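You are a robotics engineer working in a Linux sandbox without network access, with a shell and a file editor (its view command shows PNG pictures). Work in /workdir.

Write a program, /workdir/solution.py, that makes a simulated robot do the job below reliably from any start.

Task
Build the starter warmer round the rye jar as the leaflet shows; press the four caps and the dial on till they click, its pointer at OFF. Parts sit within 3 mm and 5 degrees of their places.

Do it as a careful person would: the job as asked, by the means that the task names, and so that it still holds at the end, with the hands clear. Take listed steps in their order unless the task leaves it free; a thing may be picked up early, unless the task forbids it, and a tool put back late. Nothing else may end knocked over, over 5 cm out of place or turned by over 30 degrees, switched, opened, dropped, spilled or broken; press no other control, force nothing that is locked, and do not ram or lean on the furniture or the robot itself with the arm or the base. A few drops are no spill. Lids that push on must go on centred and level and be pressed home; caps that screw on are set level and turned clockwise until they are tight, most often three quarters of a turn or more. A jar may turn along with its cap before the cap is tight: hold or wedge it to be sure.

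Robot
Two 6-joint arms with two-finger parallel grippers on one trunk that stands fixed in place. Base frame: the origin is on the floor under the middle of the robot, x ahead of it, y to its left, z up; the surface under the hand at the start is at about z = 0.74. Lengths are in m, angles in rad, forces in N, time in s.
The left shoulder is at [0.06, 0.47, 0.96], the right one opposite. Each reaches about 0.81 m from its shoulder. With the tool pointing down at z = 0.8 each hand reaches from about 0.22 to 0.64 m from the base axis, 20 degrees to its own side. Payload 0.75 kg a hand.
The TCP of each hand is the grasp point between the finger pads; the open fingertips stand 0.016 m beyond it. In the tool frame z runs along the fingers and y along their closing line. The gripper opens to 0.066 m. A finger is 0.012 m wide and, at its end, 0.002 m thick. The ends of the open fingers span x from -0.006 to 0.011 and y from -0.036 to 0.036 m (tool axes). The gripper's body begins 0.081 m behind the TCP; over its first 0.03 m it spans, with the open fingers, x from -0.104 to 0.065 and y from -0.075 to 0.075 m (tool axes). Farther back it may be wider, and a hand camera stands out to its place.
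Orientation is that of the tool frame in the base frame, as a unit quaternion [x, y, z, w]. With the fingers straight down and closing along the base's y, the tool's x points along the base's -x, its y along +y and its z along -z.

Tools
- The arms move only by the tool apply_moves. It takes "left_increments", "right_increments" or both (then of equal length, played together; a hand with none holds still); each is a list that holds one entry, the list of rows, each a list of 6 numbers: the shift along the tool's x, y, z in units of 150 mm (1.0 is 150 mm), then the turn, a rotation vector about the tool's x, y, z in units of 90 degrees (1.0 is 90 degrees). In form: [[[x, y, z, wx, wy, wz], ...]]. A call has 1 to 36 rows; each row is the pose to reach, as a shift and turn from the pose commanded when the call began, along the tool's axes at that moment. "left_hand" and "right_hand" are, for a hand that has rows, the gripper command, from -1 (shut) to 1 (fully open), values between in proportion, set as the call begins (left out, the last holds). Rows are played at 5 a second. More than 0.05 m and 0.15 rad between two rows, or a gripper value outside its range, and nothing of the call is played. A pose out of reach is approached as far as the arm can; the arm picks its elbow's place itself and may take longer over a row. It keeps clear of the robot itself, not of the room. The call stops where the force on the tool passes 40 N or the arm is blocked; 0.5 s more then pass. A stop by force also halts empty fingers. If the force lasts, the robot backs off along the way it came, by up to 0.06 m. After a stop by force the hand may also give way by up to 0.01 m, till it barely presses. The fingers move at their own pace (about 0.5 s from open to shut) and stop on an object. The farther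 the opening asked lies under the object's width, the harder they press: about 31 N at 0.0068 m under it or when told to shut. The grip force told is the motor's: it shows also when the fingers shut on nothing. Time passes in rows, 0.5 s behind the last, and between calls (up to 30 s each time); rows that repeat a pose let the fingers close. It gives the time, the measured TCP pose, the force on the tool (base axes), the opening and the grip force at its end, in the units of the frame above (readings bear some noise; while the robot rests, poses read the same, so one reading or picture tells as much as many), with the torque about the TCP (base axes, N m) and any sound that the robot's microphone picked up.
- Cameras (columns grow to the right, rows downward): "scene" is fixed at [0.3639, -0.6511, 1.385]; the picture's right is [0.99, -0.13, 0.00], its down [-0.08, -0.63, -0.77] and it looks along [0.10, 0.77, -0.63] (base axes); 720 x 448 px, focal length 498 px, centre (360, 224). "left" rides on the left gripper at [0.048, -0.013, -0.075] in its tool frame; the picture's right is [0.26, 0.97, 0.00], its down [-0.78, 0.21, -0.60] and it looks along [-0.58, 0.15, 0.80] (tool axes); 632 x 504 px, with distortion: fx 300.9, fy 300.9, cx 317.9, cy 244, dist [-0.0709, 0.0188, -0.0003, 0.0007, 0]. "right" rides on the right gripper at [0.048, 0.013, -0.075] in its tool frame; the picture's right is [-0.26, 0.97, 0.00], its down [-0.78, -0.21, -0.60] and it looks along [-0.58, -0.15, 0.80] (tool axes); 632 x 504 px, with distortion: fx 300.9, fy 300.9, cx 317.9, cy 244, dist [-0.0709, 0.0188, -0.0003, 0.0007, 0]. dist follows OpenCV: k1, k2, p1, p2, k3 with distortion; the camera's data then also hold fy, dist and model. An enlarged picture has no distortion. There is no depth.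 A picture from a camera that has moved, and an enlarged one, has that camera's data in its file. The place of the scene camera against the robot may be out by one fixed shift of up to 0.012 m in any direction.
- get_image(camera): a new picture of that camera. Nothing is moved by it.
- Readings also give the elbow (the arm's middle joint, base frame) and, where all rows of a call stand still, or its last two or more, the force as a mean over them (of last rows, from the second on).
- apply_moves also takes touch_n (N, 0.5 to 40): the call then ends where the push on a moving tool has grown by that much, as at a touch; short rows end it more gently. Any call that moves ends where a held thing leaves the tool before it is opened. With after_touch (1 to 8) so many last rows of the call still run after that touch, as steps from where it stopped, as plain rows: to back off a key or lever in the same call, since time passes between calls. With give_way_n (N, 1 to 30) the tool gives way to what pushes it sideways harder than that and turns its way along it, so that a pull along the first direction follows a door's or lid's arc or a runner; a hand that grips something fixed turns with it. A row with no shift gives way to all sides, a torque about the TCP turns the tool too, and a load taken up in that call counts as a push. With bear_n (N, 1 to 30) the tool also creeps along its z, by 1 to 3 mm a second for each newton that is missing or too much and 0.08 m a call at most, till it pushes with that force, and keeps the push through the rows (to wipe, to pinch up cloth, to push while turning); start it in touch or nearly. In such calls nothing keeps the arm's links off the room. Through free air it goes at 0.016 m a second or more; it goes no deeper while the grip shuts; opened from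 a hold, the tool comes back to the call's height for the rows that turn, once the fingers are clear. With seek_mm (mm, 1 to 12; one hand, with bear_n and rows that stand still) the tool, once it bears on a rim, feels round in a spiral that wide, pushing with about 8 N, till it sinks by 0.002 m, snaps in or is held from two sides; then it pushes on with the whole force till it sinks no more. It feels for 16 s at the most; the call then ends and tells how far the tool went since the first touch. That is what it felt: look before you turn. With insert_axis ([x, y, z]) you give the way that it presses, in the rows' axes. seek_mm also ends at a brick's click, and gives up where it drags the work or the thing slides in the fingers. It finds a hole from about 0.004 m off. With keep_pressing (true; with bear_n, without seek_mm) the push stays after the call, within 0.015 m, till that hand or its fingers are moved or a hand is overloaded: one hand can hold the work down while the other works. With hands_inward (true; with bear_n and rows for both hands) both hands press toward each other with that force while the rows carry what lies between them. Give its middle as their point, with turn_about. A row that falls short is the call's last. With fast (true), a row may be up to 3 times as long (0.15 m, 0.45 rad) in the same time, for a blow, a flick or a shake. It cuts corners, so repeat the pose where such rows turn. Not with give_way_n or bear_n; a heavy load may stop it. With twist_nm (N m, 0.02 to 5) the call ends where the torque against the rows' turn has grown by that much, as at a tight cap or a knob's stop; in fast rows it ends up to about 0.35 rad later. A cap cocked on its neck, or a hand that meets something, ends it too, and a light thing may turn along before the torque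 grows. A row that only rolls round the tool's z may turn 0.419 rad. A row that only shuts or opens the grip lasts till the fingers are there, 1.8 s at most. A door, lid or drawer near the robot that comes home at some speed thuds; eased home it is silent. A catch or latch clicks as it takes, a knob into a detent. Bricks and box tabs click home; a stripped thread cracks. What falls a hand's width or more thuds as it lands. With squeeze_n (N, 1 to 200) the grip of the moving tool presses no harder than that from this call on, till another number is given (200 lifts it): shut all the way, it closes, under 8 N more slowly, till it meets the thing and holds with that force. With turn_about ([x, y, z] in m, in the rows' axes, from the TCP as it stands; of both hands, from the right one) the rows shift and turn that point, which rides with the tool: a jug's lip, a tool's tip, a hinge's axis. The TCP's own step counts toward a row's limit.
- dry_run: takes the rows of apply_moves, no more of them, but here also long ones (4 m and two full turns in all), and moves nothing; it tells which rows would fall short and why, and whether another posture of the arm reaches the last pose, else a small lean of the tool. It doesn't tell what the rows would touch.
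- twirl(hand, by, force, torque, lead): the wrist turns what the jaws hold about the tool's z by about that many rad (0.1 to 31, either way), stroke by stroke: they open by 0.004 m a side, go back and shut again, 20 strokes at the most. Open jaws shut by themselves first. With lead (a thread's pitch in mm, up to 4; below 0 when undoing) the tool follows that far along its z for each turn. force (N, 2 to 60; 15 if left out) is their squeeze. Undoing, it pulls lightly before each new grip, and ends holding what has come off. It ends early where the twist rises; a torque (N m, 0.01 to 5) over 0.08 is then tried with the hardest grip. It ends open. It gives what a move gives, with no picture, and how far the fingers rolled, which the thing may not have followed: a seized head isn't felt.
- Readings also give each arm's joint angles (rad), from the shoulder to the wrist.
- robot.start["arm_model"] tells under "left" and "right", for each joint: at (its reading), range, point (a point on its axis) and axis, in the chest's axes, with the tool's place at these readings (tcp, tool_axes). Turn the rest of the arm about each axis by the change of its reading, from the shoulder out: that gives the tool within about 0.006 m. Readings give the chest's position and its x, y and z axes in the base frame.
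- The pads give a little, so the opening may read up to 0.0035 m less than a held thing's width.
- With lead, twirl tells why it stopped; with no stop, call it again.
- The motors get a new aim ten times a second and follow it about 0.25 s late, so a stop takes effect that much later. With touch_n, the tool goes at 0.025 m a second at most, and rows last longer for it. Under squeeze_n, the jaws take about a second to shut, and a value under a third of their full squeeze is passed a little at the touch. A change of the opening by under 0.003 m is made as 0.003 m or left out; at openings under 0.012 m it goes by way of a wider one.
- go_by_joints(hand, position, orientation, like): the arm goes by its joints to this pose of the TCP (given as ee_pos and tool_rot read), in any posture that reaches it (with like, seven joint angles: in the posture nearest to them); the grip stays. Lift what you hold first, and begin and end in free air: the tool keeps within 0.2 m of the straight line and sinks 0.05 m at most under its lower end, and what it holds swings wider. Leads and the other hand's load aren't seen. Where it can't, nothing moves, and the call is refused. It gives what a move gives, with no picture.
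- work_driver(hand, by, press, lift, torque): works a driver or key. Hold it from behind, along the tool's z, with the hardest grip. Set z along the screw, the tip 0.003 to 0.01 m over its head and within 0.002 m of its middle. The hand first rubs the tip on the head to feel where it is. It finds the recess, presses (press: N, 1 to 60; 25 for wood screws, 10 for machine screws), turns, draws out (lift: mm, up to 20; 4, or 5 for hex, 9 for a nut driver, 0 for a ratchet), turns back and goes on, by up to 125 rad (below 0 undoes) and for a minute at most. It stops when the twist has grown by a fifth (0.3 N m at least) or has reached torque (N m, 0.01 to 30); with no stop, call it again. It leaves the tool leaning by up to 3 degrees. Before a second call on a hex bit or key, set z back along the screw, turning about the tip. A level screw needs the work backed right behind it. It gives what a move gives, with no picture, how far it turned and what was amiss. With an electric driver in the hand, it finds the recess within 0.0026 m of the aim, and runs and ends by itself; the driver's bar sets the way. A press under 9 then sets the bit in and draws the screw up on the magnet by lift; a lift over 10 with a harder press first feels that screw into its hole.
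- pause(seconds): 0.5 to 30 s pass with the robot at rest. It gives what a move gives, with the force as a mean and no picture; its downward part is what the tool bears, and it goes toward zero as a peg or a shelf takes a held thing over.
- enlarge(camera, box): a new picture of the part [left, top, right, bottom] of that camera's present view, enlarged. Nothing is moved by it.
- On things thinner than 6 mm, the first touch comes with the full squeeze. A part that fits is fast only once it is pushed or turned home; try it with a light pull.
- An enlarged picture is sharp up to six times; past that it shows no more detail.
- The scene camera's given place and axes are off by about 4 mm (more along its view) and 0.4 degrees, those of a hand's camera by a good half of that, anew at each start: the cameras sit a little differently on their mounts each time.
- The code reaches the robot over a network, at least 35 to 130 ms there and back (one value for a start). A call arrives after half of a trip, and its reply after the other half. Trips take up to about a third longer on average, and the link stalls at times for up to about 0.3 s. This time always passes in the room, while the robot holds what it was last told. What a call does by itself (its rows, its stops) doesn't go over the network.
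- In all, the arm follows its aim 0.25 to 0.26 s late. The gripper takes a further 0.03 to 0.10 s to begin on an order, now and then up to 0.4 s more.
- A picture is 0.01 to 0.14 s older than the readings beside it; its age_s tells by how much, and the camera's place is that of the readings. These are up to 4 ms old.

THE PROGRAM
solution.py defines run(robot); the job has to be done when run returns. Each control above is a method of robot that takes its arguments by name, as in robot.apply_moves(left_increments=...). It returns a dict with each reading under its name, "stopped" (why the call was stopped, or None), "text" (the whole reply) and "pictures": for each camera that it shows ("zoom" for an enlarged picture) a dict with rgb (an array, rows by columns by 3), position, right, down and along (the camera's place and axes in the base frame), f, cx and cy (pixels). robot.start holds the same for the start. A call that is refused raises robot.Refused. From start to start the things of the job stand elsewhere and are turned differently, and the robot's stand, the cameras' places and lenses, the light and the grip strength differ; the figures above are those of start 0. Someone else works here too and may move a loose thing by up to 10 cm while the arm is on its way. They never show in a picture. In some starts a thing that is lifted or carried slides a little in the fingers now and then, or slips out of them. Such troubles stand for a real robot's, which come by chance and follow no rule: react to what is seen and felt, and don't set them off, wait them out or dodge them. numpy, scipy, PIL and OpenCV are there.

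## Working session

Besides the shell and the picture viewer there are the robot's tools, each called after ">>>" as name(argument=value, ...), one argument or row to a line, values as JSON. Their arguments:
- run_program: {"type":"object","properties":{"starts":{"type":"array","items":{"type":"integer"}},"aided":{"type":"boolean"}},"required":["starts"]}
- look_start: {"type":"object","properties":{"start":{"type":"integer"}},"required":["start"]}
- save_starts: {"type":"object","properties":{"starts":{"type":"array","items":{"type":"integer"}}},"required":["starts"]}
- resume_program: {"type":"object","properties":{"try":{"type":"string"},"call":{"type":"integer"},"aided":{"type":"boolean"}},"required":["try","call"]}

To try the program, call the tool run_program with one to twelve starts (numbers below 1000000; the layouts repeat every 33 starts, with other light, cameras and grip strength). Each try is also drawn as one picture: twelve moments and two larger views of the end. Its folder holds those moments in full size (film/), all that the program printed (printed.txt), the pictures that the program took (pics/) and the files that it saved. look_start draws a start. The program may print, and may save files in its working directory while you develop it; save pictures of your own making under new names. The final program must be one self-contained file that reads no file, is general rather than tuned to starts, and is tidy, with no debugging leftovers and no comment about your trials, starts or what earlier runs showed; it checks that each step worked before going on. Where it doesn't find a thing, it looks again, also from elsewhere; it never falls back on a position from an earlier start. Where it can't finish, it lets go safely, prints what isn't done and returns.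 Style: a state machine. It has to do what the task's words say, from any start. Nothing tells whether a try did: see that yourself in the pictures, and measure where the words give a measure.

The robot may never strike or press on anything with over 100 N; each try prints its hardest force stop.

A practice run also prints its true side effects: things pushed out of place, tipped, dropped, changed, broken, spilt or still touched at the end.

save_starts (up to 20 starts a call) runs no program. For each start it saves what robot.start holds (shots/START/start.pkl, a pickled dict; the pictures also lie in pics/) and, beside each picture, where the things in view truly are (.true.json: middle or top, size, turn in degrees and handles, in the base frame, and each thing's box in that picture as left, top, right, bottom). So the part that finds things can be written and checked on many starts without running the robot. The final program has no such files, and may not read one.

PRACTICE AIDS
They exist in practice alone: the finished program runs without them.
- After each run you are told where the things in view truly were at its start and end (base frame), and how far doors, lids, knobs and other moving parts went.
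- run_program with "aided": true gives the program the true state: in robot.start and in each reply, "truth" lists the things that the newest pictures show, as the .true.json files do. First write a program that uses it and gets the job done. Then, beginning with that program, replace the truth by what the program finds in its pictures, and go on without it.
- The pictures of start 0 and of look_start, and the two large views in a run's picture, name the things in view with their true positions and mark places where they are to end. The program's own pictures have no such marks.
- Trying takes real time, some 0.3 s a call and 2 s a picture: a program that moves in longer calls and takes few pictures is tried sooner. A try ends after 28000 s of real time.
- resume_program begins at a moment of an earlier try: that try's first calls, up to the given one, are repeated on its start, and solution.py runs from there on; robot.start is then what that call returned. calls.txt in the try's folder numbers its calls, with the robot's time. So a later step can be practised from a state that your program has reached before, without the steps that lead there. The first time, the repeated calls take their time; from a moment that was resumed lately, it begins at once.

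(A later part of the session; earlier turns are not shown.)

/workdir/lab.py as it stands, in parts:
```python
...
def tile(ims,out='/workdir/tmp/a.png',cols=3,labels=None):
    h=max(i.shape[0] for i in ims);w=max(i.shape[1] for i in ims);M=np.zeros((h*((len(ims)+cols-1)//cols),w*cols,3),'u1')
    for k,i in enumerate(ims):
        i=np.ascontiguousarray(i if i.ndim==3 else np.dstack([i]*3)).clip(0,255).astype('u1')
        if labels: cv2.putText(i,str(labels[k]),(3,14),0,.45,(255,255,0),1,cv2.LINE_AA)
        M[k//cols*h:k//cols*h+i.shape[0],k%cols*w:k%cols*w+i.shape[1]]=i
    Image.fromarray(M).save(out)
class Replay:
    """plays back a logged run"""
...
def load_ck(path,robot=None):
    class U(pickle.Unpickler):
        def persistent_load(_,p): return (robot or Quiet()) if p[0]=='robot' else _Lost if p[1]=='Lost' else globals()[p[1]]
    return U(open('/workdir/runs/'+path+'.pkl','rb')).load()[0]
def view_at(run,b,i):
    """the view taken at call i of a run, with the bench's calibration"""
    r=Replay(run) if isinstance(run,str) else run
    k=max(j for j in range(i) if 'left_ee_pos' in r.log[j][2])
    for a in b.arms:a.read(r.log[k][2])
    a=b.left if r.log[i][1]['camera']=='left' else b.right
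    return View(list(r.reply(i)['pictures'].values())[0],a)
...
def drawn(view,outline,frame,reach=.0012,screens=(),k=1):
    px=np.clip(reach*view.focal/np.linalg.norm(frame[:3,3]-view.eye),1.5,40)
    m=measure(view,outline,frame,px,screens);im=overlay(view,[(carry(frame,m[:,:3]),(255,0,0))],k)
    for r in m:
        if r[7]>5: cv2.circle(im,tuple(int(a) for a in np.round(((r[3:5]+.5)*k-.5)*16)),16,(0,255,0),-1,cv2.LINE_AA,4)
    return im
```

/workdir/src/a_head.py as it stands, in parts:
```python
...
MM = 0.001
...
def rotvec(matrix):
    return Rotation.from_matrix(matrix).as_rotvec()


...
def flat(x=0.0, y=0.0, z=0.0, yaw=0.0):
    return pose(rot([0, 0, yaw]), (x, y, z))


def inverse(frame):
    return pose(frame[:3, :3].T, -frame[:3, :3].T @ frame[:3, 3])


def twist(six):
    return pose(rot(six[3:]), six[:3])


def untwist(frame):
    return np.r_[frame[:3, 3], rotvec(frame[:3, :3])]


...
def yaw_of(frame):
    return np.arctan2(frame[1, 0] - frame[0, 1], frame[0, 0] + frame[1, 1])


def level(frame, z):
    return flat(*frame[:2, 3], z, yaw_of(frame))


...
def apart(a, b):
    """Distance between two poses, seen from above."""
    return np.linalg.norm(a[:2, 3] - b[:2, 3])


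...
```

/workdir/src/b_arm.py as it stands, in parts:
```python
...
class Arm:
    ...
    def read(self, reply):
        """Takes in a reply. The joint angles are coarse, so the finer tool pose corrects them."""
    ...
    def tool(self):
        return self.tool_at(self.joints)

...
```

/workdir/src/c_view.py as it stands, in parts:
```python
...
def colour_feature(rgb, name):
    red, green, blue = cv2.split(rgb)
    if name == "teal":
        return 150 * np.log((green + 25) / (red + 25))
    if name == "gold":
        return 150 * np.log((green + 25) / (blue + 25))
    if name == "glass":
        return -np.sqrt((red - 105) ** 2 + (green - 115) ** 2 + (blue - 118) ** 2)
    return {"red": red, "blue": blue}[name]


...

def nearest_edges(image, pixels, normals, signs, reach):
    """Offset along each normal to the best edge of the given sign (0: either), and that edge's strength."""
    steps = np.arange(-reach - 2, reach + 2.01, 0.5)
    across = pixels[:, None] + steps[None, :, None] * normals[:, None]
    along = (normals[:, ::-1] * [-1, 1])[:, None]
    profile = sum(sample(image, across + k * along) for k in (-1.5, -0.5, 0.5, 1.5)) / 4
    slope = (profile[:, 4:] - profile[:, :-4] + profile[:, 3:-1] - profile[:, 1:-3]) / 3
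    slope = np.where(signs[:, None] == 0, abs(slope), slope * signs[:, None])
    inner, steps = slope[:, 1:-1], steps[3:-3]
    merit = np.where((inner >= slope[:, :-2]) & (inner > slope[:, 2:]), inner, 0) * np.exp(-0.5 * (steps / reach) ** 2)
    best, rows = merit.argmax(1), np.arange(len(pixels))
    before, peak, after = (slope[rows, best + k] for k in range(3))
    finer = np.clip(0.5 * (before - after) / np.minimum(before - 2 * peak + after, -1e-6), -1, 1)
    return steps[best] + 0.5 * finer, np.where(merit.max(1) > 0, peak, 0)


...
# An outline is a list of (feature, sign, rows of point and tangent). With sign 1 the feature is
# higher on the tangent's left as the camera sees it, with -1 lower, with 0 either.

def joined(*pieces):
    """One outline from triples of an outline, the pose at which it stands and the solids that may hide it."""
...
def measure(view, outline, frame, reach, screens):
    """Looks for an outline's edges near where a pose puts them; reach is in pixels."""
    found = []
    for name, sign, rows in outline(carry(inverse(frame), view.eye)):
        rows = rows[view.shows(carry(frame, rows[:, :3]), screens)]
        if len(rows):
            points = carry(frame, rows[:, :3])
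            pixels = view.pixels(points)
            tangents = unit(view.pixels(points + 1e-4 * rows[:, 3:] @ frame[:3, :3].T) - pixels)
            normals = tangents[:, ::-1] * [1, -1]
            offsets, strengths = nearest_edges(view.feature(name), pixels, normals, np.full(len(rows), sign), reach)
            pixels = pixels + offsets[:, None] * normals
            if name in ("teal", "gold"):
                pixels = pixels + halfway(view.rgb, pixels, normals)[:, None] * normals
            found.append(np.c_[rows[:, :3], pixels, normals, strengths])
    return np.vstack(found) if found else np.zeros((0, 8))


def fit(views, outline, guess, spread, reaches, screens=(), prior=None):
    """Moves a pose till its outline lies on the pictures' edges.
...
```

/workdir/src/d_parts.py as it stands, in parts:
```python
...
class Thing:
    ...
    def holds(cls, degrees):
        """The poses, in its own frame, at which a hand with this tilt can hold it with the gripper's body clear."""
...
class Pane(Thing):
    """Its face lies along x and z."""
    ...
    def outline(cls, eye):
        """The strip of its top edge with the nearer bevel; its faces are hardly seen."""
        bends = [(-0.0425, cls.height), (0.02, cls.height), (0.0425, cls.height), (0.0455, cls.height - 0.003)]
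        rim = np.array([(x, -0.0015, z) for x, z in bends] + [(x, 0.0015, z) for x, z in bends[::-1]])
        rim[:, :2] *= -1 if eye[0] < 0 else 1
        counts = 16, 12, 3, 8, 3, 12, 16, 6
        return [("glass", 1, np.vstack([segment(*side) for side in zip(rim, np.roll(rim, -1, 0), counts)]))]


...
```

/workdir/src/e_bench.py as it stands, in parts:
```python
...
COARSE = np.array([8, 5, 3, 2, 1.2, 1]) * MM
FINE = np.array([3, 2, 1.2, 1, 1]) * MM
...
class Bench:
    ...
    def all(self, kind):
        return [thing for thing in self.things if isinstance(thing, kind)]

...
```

View /workdir/tmp/a.png

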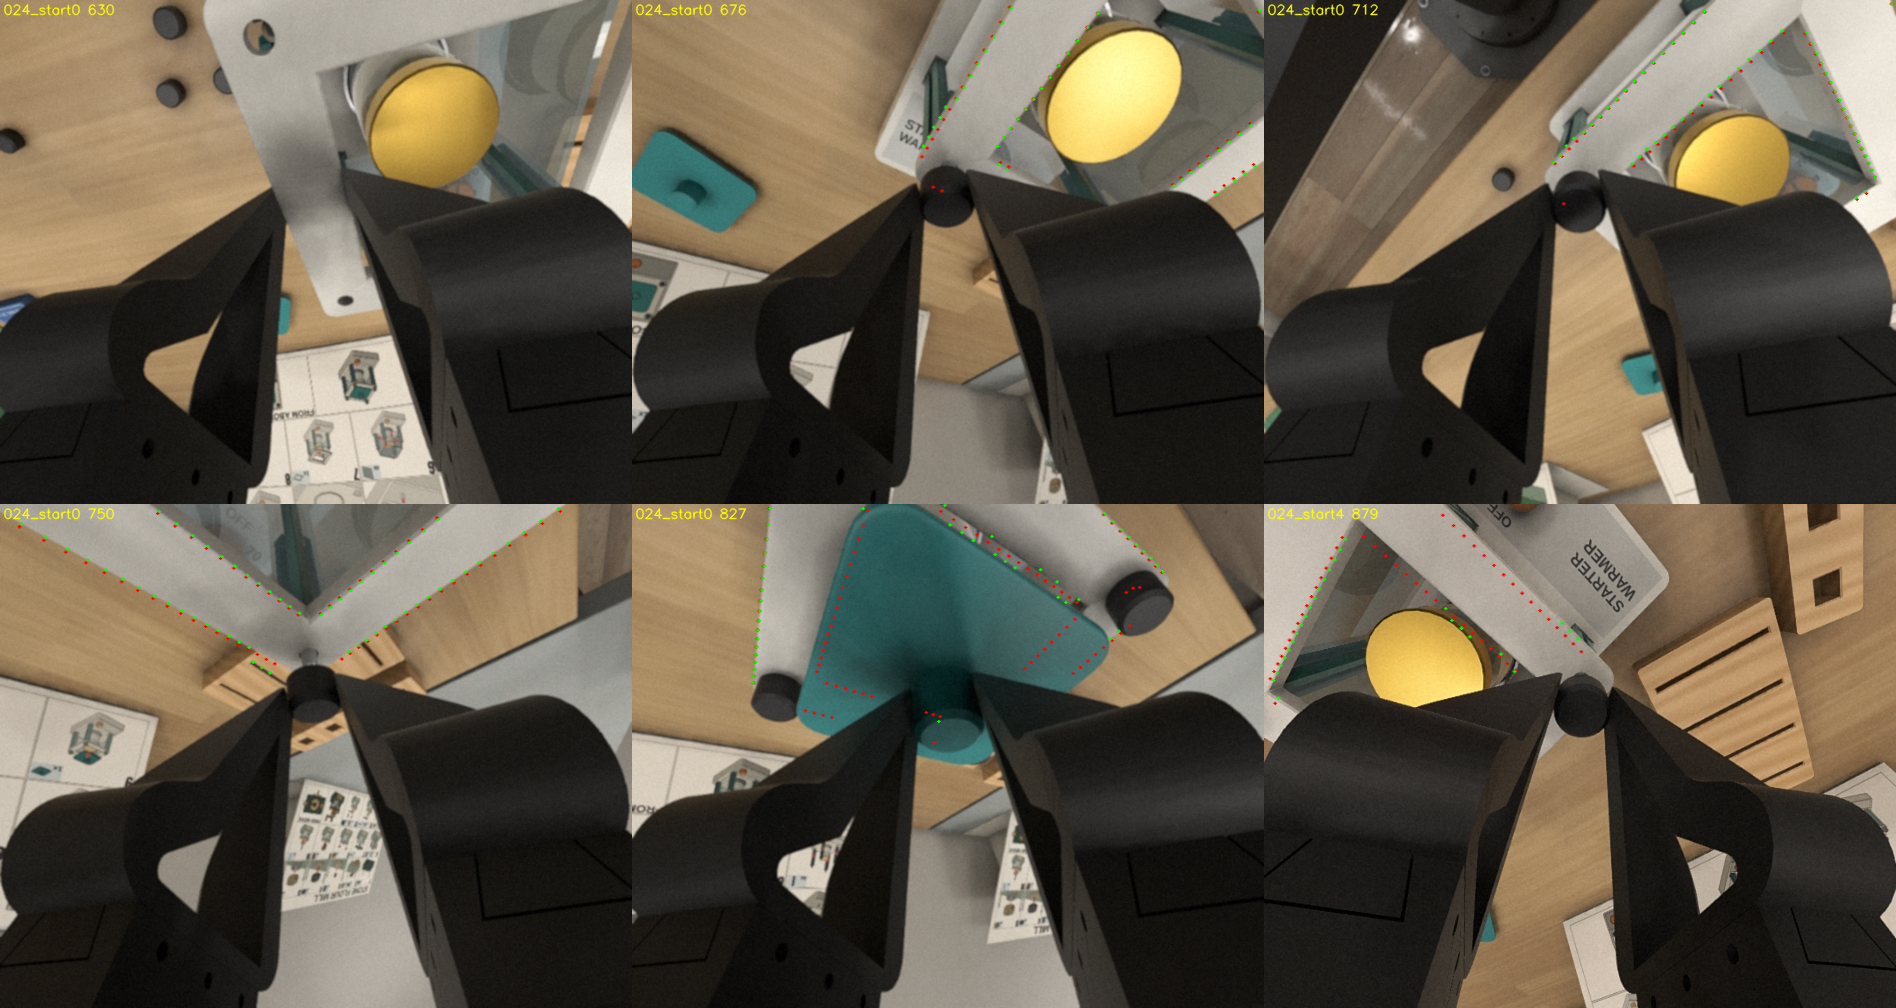

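```bash
cd /workdir && cat > exp/holds.py <<'E'
import sys,re,glob,numpy as np
np.set_printoptions(precision=1,suppress=True,linewidth=200)
for f in sorted(glob.glob('/workdir/runs/%s*/trace.txt'%sys.argv[1])):
    n=0;at=0
    for l in open(f):
        m=re.match(r'@(\d+)',l)
        if m:at=m[1]
        m=re.match(r'(pick|reseat) (.*?) (left|right) tilt (\S+) cost (\S+)',l)
        if m: kind=m[2];n+=1;info=(f.split('/')[-2][4:].replace('start',''),at,n,kind,m[3][0],m[4])
        m=re.match(r'   hold \[(.*?)\] (\S+) (\S+)',l)
        if m:
            e=np.array(m[1].split(),float)
            if np.linalg.norm(e[:3])>1.8 or abs(e[3:]).max()>30 or float(m[2])<0.6: print(*info,e,m[2],m[3])
        if 'left the tool' in l and not l.startswith('Setback'):print(*info,'SLIP',l[:40].strip())
E
python3 exp/holds.py 024
cat > exp/mk_panes.py <<'E'
exec(open('/workdir/lab.py').read())
import os
data=[]
for run in sys.argv[1:]:
    lines=open(f'/workdir/runs/{run}/trace.txt').read().split('\n');r=Replay(run)
    cks=sorted(int(f[3:-4]) for f in os.listdir('/workdir/runs/'+run) if f.startswith('ck_'))
    for k,l in enumerate(lines):
        if l.startswith('pick pane') or l.startswith('drag pane'):
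            at=int(re.match(r'@(\d+)',lines[k-1])[1]);end=min([c for c in cks if c>at]+[len(r.log)-1])
            job,_=load_ck(f'{run}/ck_{at}');b=job.bench
            V=[(i,r.log[i][0],view_at(r,b,i)) for i in range(at+1,end+1) if i in r.files]
            for i,kind,v in V:
                v.arm_wood=v.arm.wood;v.arm=None
            data.append(dict(run=run,at=at,line=l,views=V,panes=[p.frame for p in b.all(Pane)],base=b.base.frame))
            print(run,at,l,[(i,k[0]) for i,k,_ in V])
pickle.dump(data,open('/workdir/tmp/panes.pkl','wb'))
E
python3 exp/mk_panes.py 024_start0 024_start1 024_start2 024_start4 024_start5 024_start9 | cut -c1-200
```

```text
0 107 3 heat plate l -0 [ 0.1 -0.3  0.1 -0.9 16.6  0.1] 0.4 23
0 107 3 heat plate l -0 [ 0.1  0.  -0.3  0.7  6.  -0.1] 0.34 20
0 762 18 cap r 20 [-1.1 -0.1  2.8  0.1 -3.6  0.1] 1.0 15
1 176 2 heat plate l 35 SLIP [194 311.7s] stopped in row 2 (left h
2 196 3 heat plate l -5 [-0.1 -0.1  0.4 12.4 20.2  4.8] 0.59 34
2 196 3 heat plate l -5 [ 0.   0.1 -0.2  5.6  4.5  1.8] 0.59 34
2 419 9 pane l -10 [ 1.8 -0.1  0.6 -0.   0.2 -0.9] 0.62 47
2 497 11 pane l 5 [-0.1 -0.1 -0.4 -0.  -0.  -1.7] 0.51 39
2 497 11 pane l 5 [ 0.  -0.1 -1.   0.  -0.2 -5.4] 0.53 40
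2 575 13 pane l 5 [-0.  -0.4 -0.3  0.  -1.   3.1] 0.57 43
2 575 13 pane l 5 [ 0.9  0.2  0.7  0.  -0.5 -0.9] 0.57 43
4 74 1 heat plate l -0 SLIP [92 178.5s] stopped in row 5 (left ha
4 276 5 heat plate l -0 [-0.6 -0.1  0.  10.4 16.8 -0.2] 0.48 28
4 276 5 heat plate l -0 [ 0.   0.  -0.3  3.6  8.2 -0.2] 0.38 22
4 551 12 pane l -5 [-0.1  0.1  1.9 -0.   0.5  3.3] 0.82 62
4 611 13 pane l -5 [ 0.1 -0.8 -3.6 -0.  -0.7  1.4] 0.92 70
4 672 14 pane l -10 [-0.1 -0.7 -2.  -0.1 -0.2  4.5] 0.76 58
4 672 14 pane l -10 [ 0.   0.5  2.7  0.   0.5 -1. ] 0.82 62
5 313 5 heat plate l -0 [-0.   0.   0.4 13.9 24.3  0.3] 0.48 29
5 313 5 heat plate l -0 [ 0.   0.  -0.2  5.7  7.2 -0.3] 0.52 31
5 467 10 post l -0 [-0.3  0.3  6.7  9.9 -5.2  0.5] 0.92 97
5 547 12 pane l -10 [ 1.8  0.6  2.6 -0.   0.5 -3.5] 0.86 65
5 547 12 pane l -10 [ -1.5   0.6   5.7   0.    0.1 -13.6] 0.24 18
5 547 12 pane l -10 SLIP [611 770.5s] stops so far: 1, the har
9 338 6 heat plate l -0 [ 0.5  0.2  0.3 15.7  9.5  1.3] 0.22 13
9 338 6 heat plate l -0 [ 2.1 -0.2 -1.3  7.1 10.   0.5] 0.28 16
024_start0 356 pick pane left tilt -10 cost 0.9 [0.432 0.235] -> [0.351 0.011] -83 [(358, 'e'), (374, 'e'), (378, 'g'), (380, 'g'), (418, 'g'), (419, 'e')]
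024_start0 419 pick pane left tilt -5 cost 0.8 [0.477 0.231] -> [0.399 0.063] -173 [(421, 'e'), (431, 'e'), (435, 'g'), (437, 'g'), (481, 'g'), (482, 'e')]
024_start0 482 pick pane left tilt -5 cost 0.5 [0.522 0.228] -> [0.299 0.058] 7 [(484, 'e'), (498, 'e'), (502, 'g'), (504, 'g'), (543, 'g'), (544, 'e')]
024_start0 544 pick pane left tilt -5 cost 0.7 [0.566 0.224] -> [0.347 0.11 ] -83 [(546, 'e'), (561, 'e'), (565, 'g'), (567, 'g'), (604, 'g'), (605, 'e')]
024_start1 56 drag pane rack left tilt -0 [0.518 0.174] -> [0.504 0.193] 3 [(59, 'e'), (71, 'e')]
024_start2 56 drag pane rack left tilt -0 [0.55  0.205] -> [0.538 0.225] 3 [(59, 'e'), (69, 'e')]
024_start2 419 pick pane left tilt -10 cost 1.3 [0.479 0.19 ] -> [0.352 0.002] -106 [(421, 'e'), (430, 'e'), (434, 'g'), (436, 'g'), (475, 'g'), (476, 'e')]
024_start2 476 pick pane left tilt 5 cost 0.7 [0.518 0.212] -> [0.39  0.062] -16 [(478, 'e'), (489, 'e')]
024_start2 497 pick pane left tilt 5 cost 0.7 [0.519 0.209] -> [0.39  0.062] -12 [(499, 'e'), (510, 'e'), (514, 'g'), (516, 'g'), (552, 'g'), (553, 'e')]
024_start2 553 pick pane left tilt 5 cost 0.7 [0.559 0.23 ] -> [0.293 0.041] -14 [(555, 'e'), (567, 'e')]
024_start2 575 pick pane left tilt 5 cost 0.7 [0.558 0.231] -> [0.293 0.041] -13 [(577, 'e'), (591, 'e'), (595, 'g'), (597, 'g'), (628, 'g'), (629, 'e')]
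024_start2 629 pick pane left tilt -10 cost 1.0 [0.598 0.25 ] -> [0.331 0.1  ] 77 [(631, 'e')]
024_start2 637 pick pane left tilt -10 cost 1.0 [0.599 0.249] -> [0.331 0.1  ] 76 [(639, 'e'), (650, 'e'), (655, 'g'), (657, 'g'), (693, 'g'), (694, 'e')]
024_start4 56 drag pane rack left tilt -0 [0.522 0.166] -> [0.494 0.185] 10 [(59, 'e'), (69, 'e')]
024_start4 493 pick pane left tilt -10 cost 0.8 [0.431 0.189] -> [0.326 0.004] -77 [(495, 'e'), (505, 'e'), (509, 'g'), (511, 'g'), (550, 'g'), (551, 'e')]
024_start4 551 pick pane left tilt -5 cost 0.5 [0.475 0.187] -> [0.365 0.063] 13 [(553, 'e'), (567, 'e'), (571, 'g'), (573, 'g'), (610, 'g'), (611, 'e')]
024_start4 611 pick pane left tilt -5 cost 0.5 [0.52  0.186] -> [0.267 0.043] 13 [(613, 'e'), (626, 'e'), (630, 'g'), (632, 'g'), (671, 'g'), (672, 'e')]
024_start4 672 pick pane left tilt -10 cost 1.0 [0.565 0.184] -> [0.306 0.102] -77 [(674, 'e'), (683, 'e'), (687, 'g'), (689, 'g'), (720, 'g'), (721, 'e')]
024_start5 75 drag pane rack left tilt -0 [0.569 0.19 ] -> [0.538 0.21 ] 10 [(77, 'e'), (89, 'e')]
024_start5 547 pick pane left tilt -10 cost 1.0 [0.476 0.198] -> [0.39  0.027] -102 [(549, 'e'), (561, 'e'), (565, 'g'), (567, 'g'), (591, 'g')]
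024_start9 56 drag pane rack left tilt -0 [0.598 0.225] -> [0.569 0.249] 10 [(59, 'e'), (70, 'e')]
024_start9 75 drag pane rack left tilt -0 [0.57  0.247] -> [0.562 0.242] 3 [(77, 'e'), (92, 'e')]
024_start9 550 pick pane left tilt -10 cost 1.0 [0.498 0.23 ] -> [0.343 0.004] -100 [(552, 'e')]
024_start9 558 pick pane left tilt -10 cost 1.0 [0.499 0.23 ] -> [0.343 0.004] -97 [(560, 'e')]
024_start9 566 pick pane left tilt -10 cost 1.0 [0.5  0.23] -> [0.343 0.004] -97 [(568, 'e')]
024_start9 574 pick pane left tilt -10 cost 1.0 [0.5  0.23] -> [0.343 0.004] -97 [(576, 'e')]
```

```bash
cd /workdir && python3 - <<'E'
import re
p='/workdir/src/c_view.py';s=open(p).read()
s=s.replace('''    if name == "glass":
        return -np.sqrt((red - 105) ** 2 + (green - 115) ** 2 + (blue - 118) ** 2)
''','''    if name == "glass":
        return 100 * np.log(cv2.merge([(blue + 25) ** 2 / (red + 25) ** 2, green + 25]))
''')
s=s.replace('''    slope = np.where(signs[:, None] == 0, abs(slope), slope * signs[:, None])
''','''    slope = slope * sign if sign else np.linalg.norm(slope, axis=-1)
''').replace("def nearest_edges(image, pixels, normals, signs, reach):","def nearest_edges(image, pixels, normals, sign, reach):").replace("np.full(len(rows), sign), reach","sign, reach")
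s=s.replace('(0: either), and',"(0: any change of several features), and").replace("with -1 lower, with 0 either.","with -1 lower; with 0 it just differs.")
open(p,'w').write(s)
p='/workdir/src/d_parts.py';s=open(p).read()
s=s.replace('return [("glass", 1,','return [("glass", 0,')
open(p,'w').write(s)
E
cat > exp/t_pane.py <<'E'
exec(open('/workdir/lab.py').read())
data=pickle.load(open('/workdir/tmp/panes.pkl','rb'))
class A: pass
def prep(v):
    a=A();a.wood=v.arm_wood;v.arm=a;return v
ims=[];labs=[]
for d in data:
    xy=np.array(re.search(r'\[(.*?)\]',d['line'])[1].split(),float)
    V=[prep(v) for i,k,v in d['views']]
    P=min(d['panes'],key=lambda F:apart(F,V[0].tool@flat(z=0.05)))
    for v,(i,k,_) in list(zip(V,d['views']))[:2]:
        t=time.time()
        fits=[fit([v],Pane.outline,P@flat(0,y*MM),[0.005,0.005,0.0015,0.004,0.004,0.08],COARSE[2:],prior=P) for y in np.arange(-9,9.1,1.5)]
        f=max(fits,key=lambda f:f.count)
        others=[g.count for g in fits if np.linalg.norm(untwist(inverse(f.frame)@g.frame)[1])>0.001]
        print(d['run'][4:],i,untwist(inverse(P)@f.frame).round(4)*1e3,round(f.support,2),f.count,'second',max(others),'hits',sum(abs(untwist(inverse(f.frame)@g.frame)[1])<0.0005 for g in fits),round(time.time()-t,1))
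        P=level(f.frame,P[2,3])
        if f.support<0.8: ims.append(drawn(v,Pane.outline,f.frame));labs.append(f"{d['run']} {i}")
if ims:tile(ims[:6],labels=labs[:6])
E
python3 exp/t_pane.py
```

```text
start0 358 [ 0.3 -1.3 -1.   0.2  0.2 -1.5] 1.0 53 second 23 hits 2 0.2
start0 374 [-0.3 -0.1 -0.7  0.1  0.2  2. ] 0.91 40 second 17 hits 1 0.2
start0 421 [ 0.4  0.  -1.1  0.1  0.2 -1.1] 0.92 49 second 24 hits 2 0.2
start0 431 [-0.   0.  -1.3  0.1  0.4  1.5] 1.0 42 second 17 hits 2 0.2
start0 484 [ 0.9  1.4 -1.1  0.   0.3 -1.8] 1.0 51 second 28 hits 2 0.2
start0 498 [ 0.3  0.8 -1.2  0.   0.3 -0.8] 1.0 42 second 22 hits 2 0.2
start0 546 [ 0.8  0.9 -1.1 -0.2 -0.2 -2.8] 1.0 49 second 26 hits 3 0.2
start0 561 [-0.5  0.1 -1.1 -0.2 -0.3  6.6] 0.86 37 second 25 hits 2 0.2
start1 59 [ 0.1 -1.4 -0.9  0.2  0.2  1.3] 0.92 44 second 27 hits 2 0.2
start1 71 [ 0.   0.  -0.4 -0.   0.1  1. ] 0.98 43 second 20 hits 1 0.2
start2 59 [-0.5 -1.2 -1.1  0.2  0.2  2.1] 0.96 47 second 23 hits 2 0.2
start2 69 [-0.   0.4 -1.3  0.2  0.3 -2.4] 0.85 33 second 17 hits 2 0.2
start2 421 [ -1.1   0.1  -0.8   0.2   0.  -17.4] 0.9 47 second 21 hits 2 0.2
start2 430 [ 0.3 -0.2 -1.2  0.2  0.3  0.9] 0.95 41 second 19 hits 1 0.2
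start2 478 [ -1.2  -0.4  -0.6   0.1   0.  -31.8] 0.62 31 second 20 hits 2 0.2
start2 489 [-0.5  0.1 -0.7  0.   0.1 -1.6] 0.46 18 second 15 hits 1 0.2
start2 499 [ 0.1  0.  -0.9  0.2  0.2 27.3] 0.94 46 second 22 hits 2 0.2
start2 510 [-0.1 -0.2 -1.4  0.2  0.3  1.2] 0.9 37 second 17 hits 2 0.2
start2 555 [-0.2 -0.9 -0.8  0.2  0.1 -3.5] 0.78 38 second 21 hits 2 0.2
start2 567 [-0.6  0.3 -1.3  0.   0.3 -0.8] 0.69 27 second 15 hits 2 0.2
start2 577 [-0.9 -0.7 -0.9  0.1  0.1 25.8] 0.65 32 second 24 hits 1 0.2
start2 591 [ 0.9  0.2 -0.9  0.   0.2 -5.5] 0.46 19 second 15 hits 1 0.1
start2 631 [ 0.1 -1.4 -0.4  0.  -0.  13.2] 0.69 34 second 22 hits 2 0.1
start2 639 [ 0.6 -1.1 -0.5  0.  -0.  -6.1] 0.75 38 second 29 hits 2 0.1
start2 650 [ 0.6  0.  -0.4  0.  -0.   2.7] 0.6 25 second 18 hits 1 0.1
start4 59 [ 0.9  0.  -1.   0.2  0.3 -4. ] 0.84 41 second 26 hits 2 0.1
start4 69 [-0.  -0.5 -1.2  0.2  0.3  1. ] 0.93 38 second 20 hits 1 0.1
start4 495 [ -0.6   0.   -0.9   0.1   0.1 -15.1] 0.89 47 second 26 hits 2 0.1
start4 505 [ 0.1  0.2 -0.9  0.2  0.2  1. ] 0.74 32 second 20 hits 2 0.1
start4 553 [  0.3   1.2  -1.    0.    0.2 -29.5] 1.0 52 second 37 hits 2 0.1
start4 567 [ 0.4 -0.1 -1.   0.1  0.3 -3.3] 0.86 37 second 24 hits 1 0.1
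start4 613 [  0.9   1.2  -0.9  -0.    0.2 -34.9] 0.86 44 second 29 hits 2 0.1
start4 626 [-0.7 -0.3 -1.1  0.1  0.2  5.2] 0.88 37 second 25 hits 1 0.1
start4 674 [ -1.    1.   -0.8  -0.1  -0.2 -35.4] 0.96 49 second 37 hits 3 0.1
start4 683 [ 0.2  0.1 -0.8 -0.  -0.1 -4.2] 0.71 29 second 26 hits 1 0.1
start5 77 [ 0.3 -1.1 -0.9  0.2  0.2  0.1] 0.88 45 second 26 hits 2 0.1
start5 89 [-0.2 -0.1 -0.9  0.1  0.3 -3.4] 0.98 40 second 19 hits 1 0.1
start5 549 [ -0.2   1.6  -0.8  -0.1   0.1 -55.3] 0.94 48 second 29 hits 2 0.1
start5 561 [ 0.5  0.1 -1.1  0.1  0.3  1.2] 0.84 36 second 25 hits 1 0.1
start9 59 [-0.  -1.4 -0.7  0.1  0.2 -0.1] 0.98 46 second 21 hits 2 0.1
start9 70 [-0.  -0.2 -0.8  0.1  0.2  0.2] 0.98 40 second 18 hits 2 0.1
start9 77 [ -1.8  -1.9  -0.6   0.2   0.  -27.1] 0.86 44 second 22 hits 2 0.1
start9 92 [-0.7 -0.2 -0.5  0.1  0.1  0.7] 0.98 40 second 19 hits 1 0.1
start9 552 [ -0.3   5.3  -0.3  -0.4   0.  -43.2] 1.0 50 second 22 hits 3 0.1
start9 560 [-0.1  6.5 -0.1 -0.5 -0.  -3.5] 0.98 47 second 28 hits 2 0.1
start9 568 [-0.1  7.6 -0.3 -0.6  0.1 -5.3] 0.76 38 second 19 hits 1 0.1
start9 576 [-0.2  7.4  0.6 -0.6 -0.1 -1.3] 0.81 39 second 18 hits 3 0.1
```

```bash
cd /workdir && python3 - <<'E'
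exec(open('/workdir/lab.py').read())
data=pickle.load(open('/workdir/tmp/panes.pkl','rb'))
class A: pass
ims=[]
for d in data:
    for i,k,v in d['views']:
        if (d['run'][-1],i) in (('2',489),('2',478),('4',683)):
            a=A();a.wood=v.arm_wood;v.arm=a
            P=min(d['panes'],key=lambda F:apart(F,d['views'][0][2].tool@flat(z=0.05)))
            f=max((fit([v],Pane.outline,P@flat(0,y*MM),[0.005,0.005,0.0015,0.004,0.004,0.08],COARSE[2:],prior=P) for y in np.arange(-9,9.1,1.5)),key=lambda f:f.count)
            ims.append(drawn(v,Pane.outline,f.frame,k=1.8)[:,300:900])
            m=measure(v,Pane.outline,f.frame,5,());print(m[:,7].round(0))
tile(ims)
E
```

```text
[24. 22. 22. 22. 21. 21. 21. 21. 23. 22. 21. 22. 22. 22. 21. 21. 21. 20. 22.  7.  2.  1.  1.  1.  6.  6.  5.  6.  5.  8. 12. 21. 19. 23. 22. 22. 22. 21. 18. 20. 20. 20. 22. 22. 22. 22. 21. 18. 20.
 19.]
[49. 41. 24. 24. 23. 23. 25. 26. 25. 26. 26. 26. 22.  2.  2.  2.  1.  1.  1.  2.  1.  2.  1.  1.  1.  7.  4. 15. 20. 21. 20. 21. 19. 21. 20. 18. 21. 20. 22. 22.]
[19. 19. 18. 20. 19. 21. 21. 20. 20. 19. 20. 22. 24. 21. 23. 21.  3.  2.  3.  6.  9. 15. 16. 15.  8.  8. 11.  4.  7.  8.  7.  6.  6.  4.  6.  9.  5.  6.  6.]
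```

View /workdir/tmp/a.png

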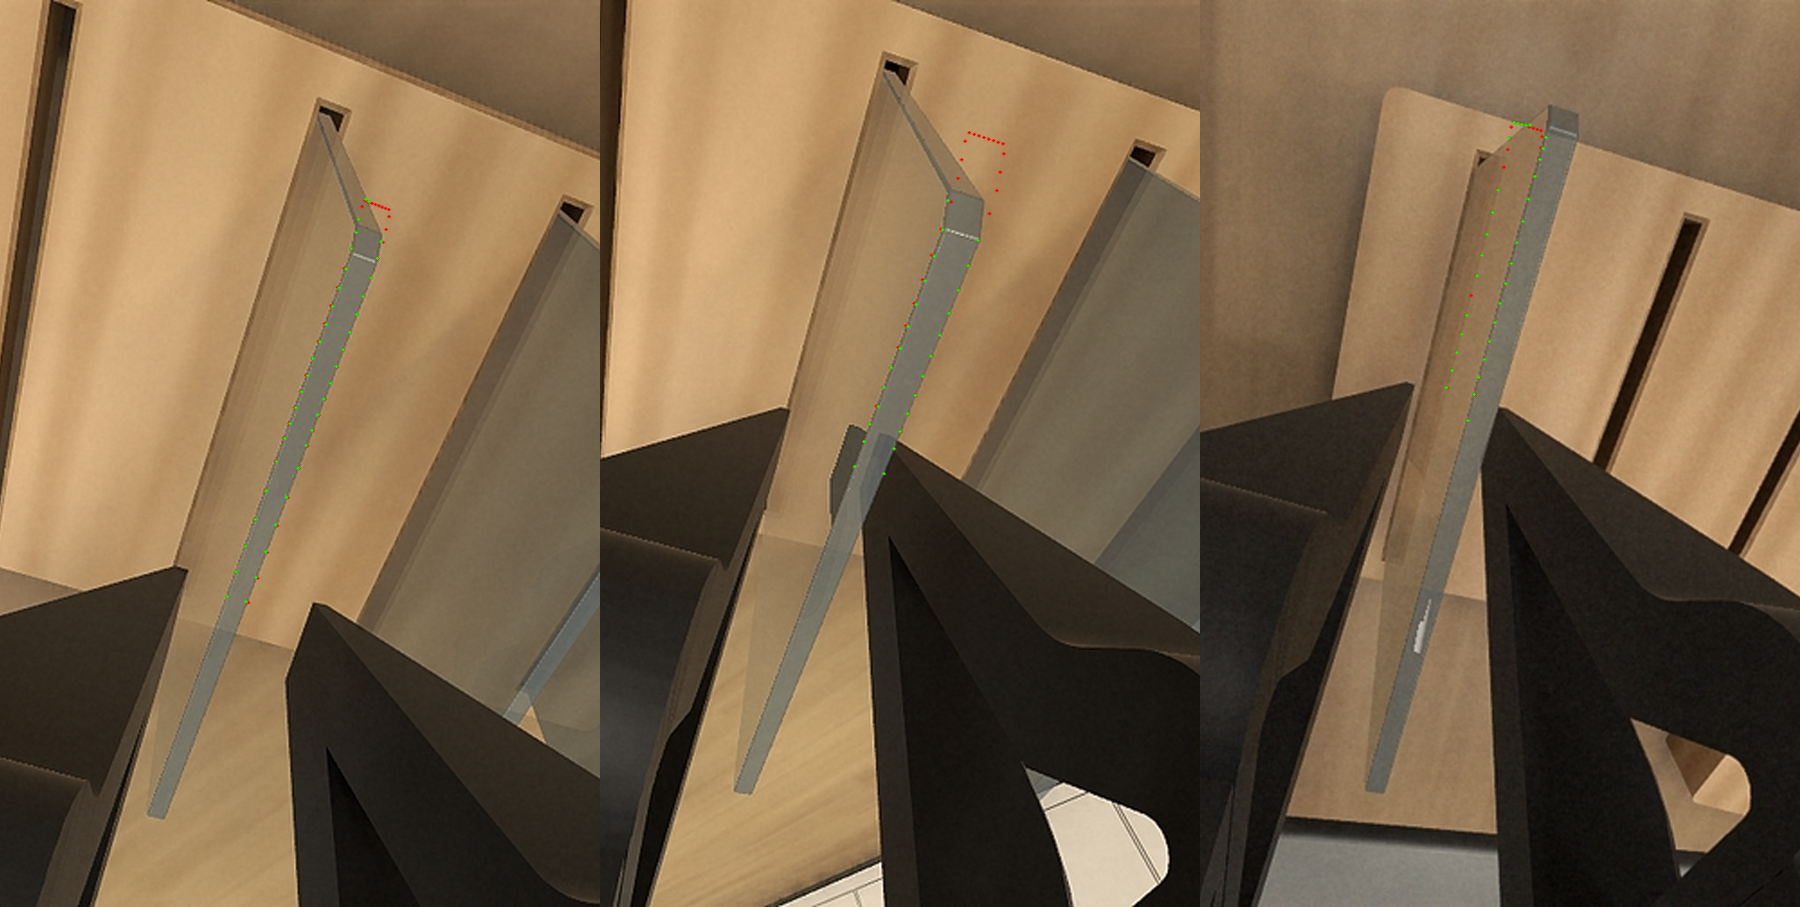

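```bash
cd /workdir && cat > exp/t_pane2.py <<'E'
exec(open('/workdir/lab.py').read())
data=pickle.load(open('/workdir/tmp/panes.pkl','rb'))
class A: pass
def prep(v):
    a=A();a.wood=v.arm_wood;v.arm=a;v.fingers=[];return v
rng=np.random.default_rng(0)
k=np.arange(1,60);SP=np.sqrt(k/60)[:,None]*np.c_[np.cos(2.4*k),np.sin(2.4*k)]
def search(v,outline,guess,spread,shifts):
    best=fit([v],outline,guess,spread,FINE)
    for s in shifts:
        if best.support>0.93:break
        best=max(best,fit([v],outline,guess@twist(s),spread,FINE,prior=guess),key=lambda f:f.count)
    return best
byrun={}
for d in data:
    if len(d['views'])<4:continue
    tilt=float(re.search(r'tilt (\S+)',d['line'])[1]);hold=Pane.holds(round(tilt))[0]
    V=[prep(v) for i,k,v in d['views']]
    out=joined((Pane.outline,inverse(hold),()))
    # reference: pitch from the tool's attitude at the grasp
    astray=rotvec(hold[:3,:3].T@flat(yaw=-yaw_of(V[1].tool@inverse(hold)))[:3,:3]@V[1].tool[:3,:3])
    hold=hold@twist([0,0,0,0,astray[1],0]);out=joined((Pane.outline,inverse(hold),()))
    R=[]
    for v in V[2:4]:
        f=search(v,out,v.tool,[0.004,0.0015,0.004,0.02,1e-4,0.03],[np.r_[6*MM*s[0],0,6*MM*s[1],0,0,0] for s in SP[::2]])
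        e=untwist(inverse(v.tool)@f.frame);R.append(e)
        print(d['run'][4:],d['at'],tilt,'ref',(e*1e3).round(2),round(f.support,2))
    byrun.setdefault(d['run'],[]).append((d,V,out,R))
for run,L in byrun.items():
    lat=np.median([e for *_,R in L for e in R],0)*[0,1,0,1,0,1]
    for d,V,out,R in L:
        for v in V[2:4]:
            g=v.tool@twist(lat)
            f=search(v,out,g,[0.004,0.00003,0.006,0.0005,0.08,0.0005],[np.r_[6*MM*s[0],0,6*MM*s[1],0,rng.normal()*.04,0] for s in SP])
            print(run[4:],d['at'],'free',(untwist(inverse(g)@f.frame)*1e3).round(1),round(f.support,2))
E
python3 exp/t_pane2.py
```

```text
start0 356 -10.0 ref [ 1.33 -0.19 -0.37 -2.92 -0.   -1.43] 0.89
start0 356 -10.0 ref [ 1.34 -0.2  -0.38 -3.49 -0.   -1.22] 0.87
start0 419 -5.0 ref [-0.02 -0.35 -0.67 -0.16  0.    1.59] 0.86
start0 419 -5.0 ref [-0.02  0.04  1.14 -1.22  0.    0.71] 0.87
start0 482 -5.0 ref [ 1.03 -0.4   0.78  2.43 -0.    3.23] 0.84
start0 482 -5.0 ref [ 1.65 -0.46  0.41  1.29 -0.    2.57] 0.82
start0 544 -5.0 ref [ 0.8  -0.32  1.02 -2.07 -0.    2.51] 0.83
start0 544 -5.0 ref [ 0.78 -0.25  1.17 -2.34 -0.    2.09] 0.84
start2 419 -10.0 ref [ 1.31  0.87  5.47  1.66  0.   -4.09] 0.7
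start2 419 -10.0 ref [ 1.32  0.88  5.77  2.06  0.   -1.96] 0.7
start2 497 5.0 ref [ 2.05  0.3   1.18 -0.79  0.   -0.2 ] 0.66
start2 497 5.0 ref [-0.61  1.08  4.4  -2.07  0.    2.42] 0.62
start2 575 5.0 ref [ 1.64  0.11  0.99  0.04 -0.   -1.33] 0.63
start2 575 5.0 ref [ 2.25  0.25  1.68  2.44 -0.   -1.31] 0.64
start2 637 -10.0 ref [ 1.42  0.88  6.84 -0.27  0.    2.  ] 0.71
start2 637 -10.0 ref [ 1.3  -0.18  1.27  1.63 -0.   -0.92] 0.7
start4 493 -10.0 ref [-0.34 -0.16  1.22 -2.52 -0.    1.05] 0.93
start4 493 -10.0 ref [-0.33 -0.16  1.21 -2.35 -0.    1.1 ] 0.96
start4 551 -5.0 ref [ 2.31 -0.22  1.37  0.29 -0.    5.65] 0.83
start4 551 -5.0 ref [ 2.27 -0.17  1.4  -1.22 -0.    4.29] 0.82
start4 611 -5.0 ref [-0.43 -0.14  0.34 -0.47 -0.    4.24] 0.93
start4 611 -5.0 ref [-0.41 -0.17  0.29  0.41 -0.    4.51] 0.96
start4 672 -10.0 ref [ 0.1  -0.23 -0.14  0.44 -0.    5.54] 0.92
start4 672 -10.0 ref [ 0.06 -0.72 -2.76  0.02 -0.    6.75] 0.92
start5 547 -10.0 ref [ 1.5   0.62  1.39 -0.09  0.   -5.04] 0.92
start5 547 -10.0 ref [ 5.2  -0.01 -0.89  0.55 -0.   -3.01] 0.89
start0 356 free [ 1.3  0.  -0.3  0.  -5.5 -0. ] 0.88
start0 356 free [ 1.3  0.  -0.3  0.  -5.6 -0. ] 0.86
start0 419 free [-0.1 -0.  -0.5 -0.  -3.4 -0. ] 0.86
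start0 419 free [-0.1 -0.  -0.5 -0.  -4.5 -0. ] 0.86
start0 482 free [ 1.  -0.   0.8 -0.  -1.1  0. ] 0.83
start0 482 free [ 1.6 -0.   0.7 -0.  -8.5  0. ] 0.82
start0 544 free [ 0.8 -0.   1.1 -0.  -1.3  0. ] 0.86
start0 544 free [0.8 0.  1.1 0.  1.6 0. ] 0.84
start2 419 free [  1.2  -0.    3.9  -0.  -18.6   0. ] 0.7
start2 419 free [  1.1  -0.    3.   -0.  -44.2   0. ] 0.7
start2 497 free [  1.8  -0.    1.8  -0.  -12.8   0. ] 0.64
start2 497 free [ 2.3 -0.   2.3 -0.   4.4 -0. ] 0.64
start2 575 free [ 1.6  0.   2.8  0.   3.1 -0. ] 0.64
start2 575 free [  2.   -0.    2.4  -0.  -14.    0. ] 0.64
start2 637 free [  1.3  -0.    4.2  -0.  -19.4   0. ] 0.68
start2 637 free [  1.3  -0.    4.2  -0.  -21.    0. ] 0.71
start4 493 free [ -0.4   0.    1.5   0.  -10.9  -0. ] 0.95
start4 493 free [ -0.4   0.    1.5   0.  -11.3  -0. ] 0.96
start4 551 free [ 2.3  0.   1.6 -0.  -5.4  0. ] 0.84
start4 551 free [ 2.2  0.   1.5 -0.  -3.5  0. ] 0.83
start4 611 free [-0.4  0.   0.3  0.   1.2  0. ] 0.93
start4 611 free [-0.4  0.   0.2  0.   0.9  0. ] 0.96
start4 672 free [ 0.1 -0.  -0.1 -0.  -0.5  0. ] 0.93
start4 672 free [ 0.1 -0.  -0.  -0.   1.9  0. ] 0.89
start5 547 free [ 3.8 -0.   0.2 -0.  -7.5  0. ] 0.93
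start5 547 free [  5.2  -0.   -0.3  -0.1 -23.5   0. ] 0.89
```

```bash
cd /workdir && cat > exp/t_pane3.py <<'E'
src=open('/workdir/exp/t_pane2.py').read();exec(src[:src.index('byrun={}')])
ims=[]
for d in data:
    if (d['run'][-1],d['at']) not in (('2',497),('5',547),('0',482)):continue
    tilt=float(re.search(r'tilt (\S+)',d['line'])[1]);hold=Pane.holds(round(tilt))[0]
    V=[prep(v) for i,k,v in d['views']]
    out=joined((Pane.outline,inverse(hold),()))
    v=V[2]
    f=search(v,out,v.tool,[0.004,0.0015,0.004,0.02,1e-4,0.03],[np.r_[6*MM*s[0],0,6*MM*s[1],0,0,0] for s in SP[::2]])
    ims.append(drawn(v,out,f.frame,k=2.4)[:1000,620:1220])
tile(ims)
E
python3 exp/t_pane3.py
```

```text
(no output)
```

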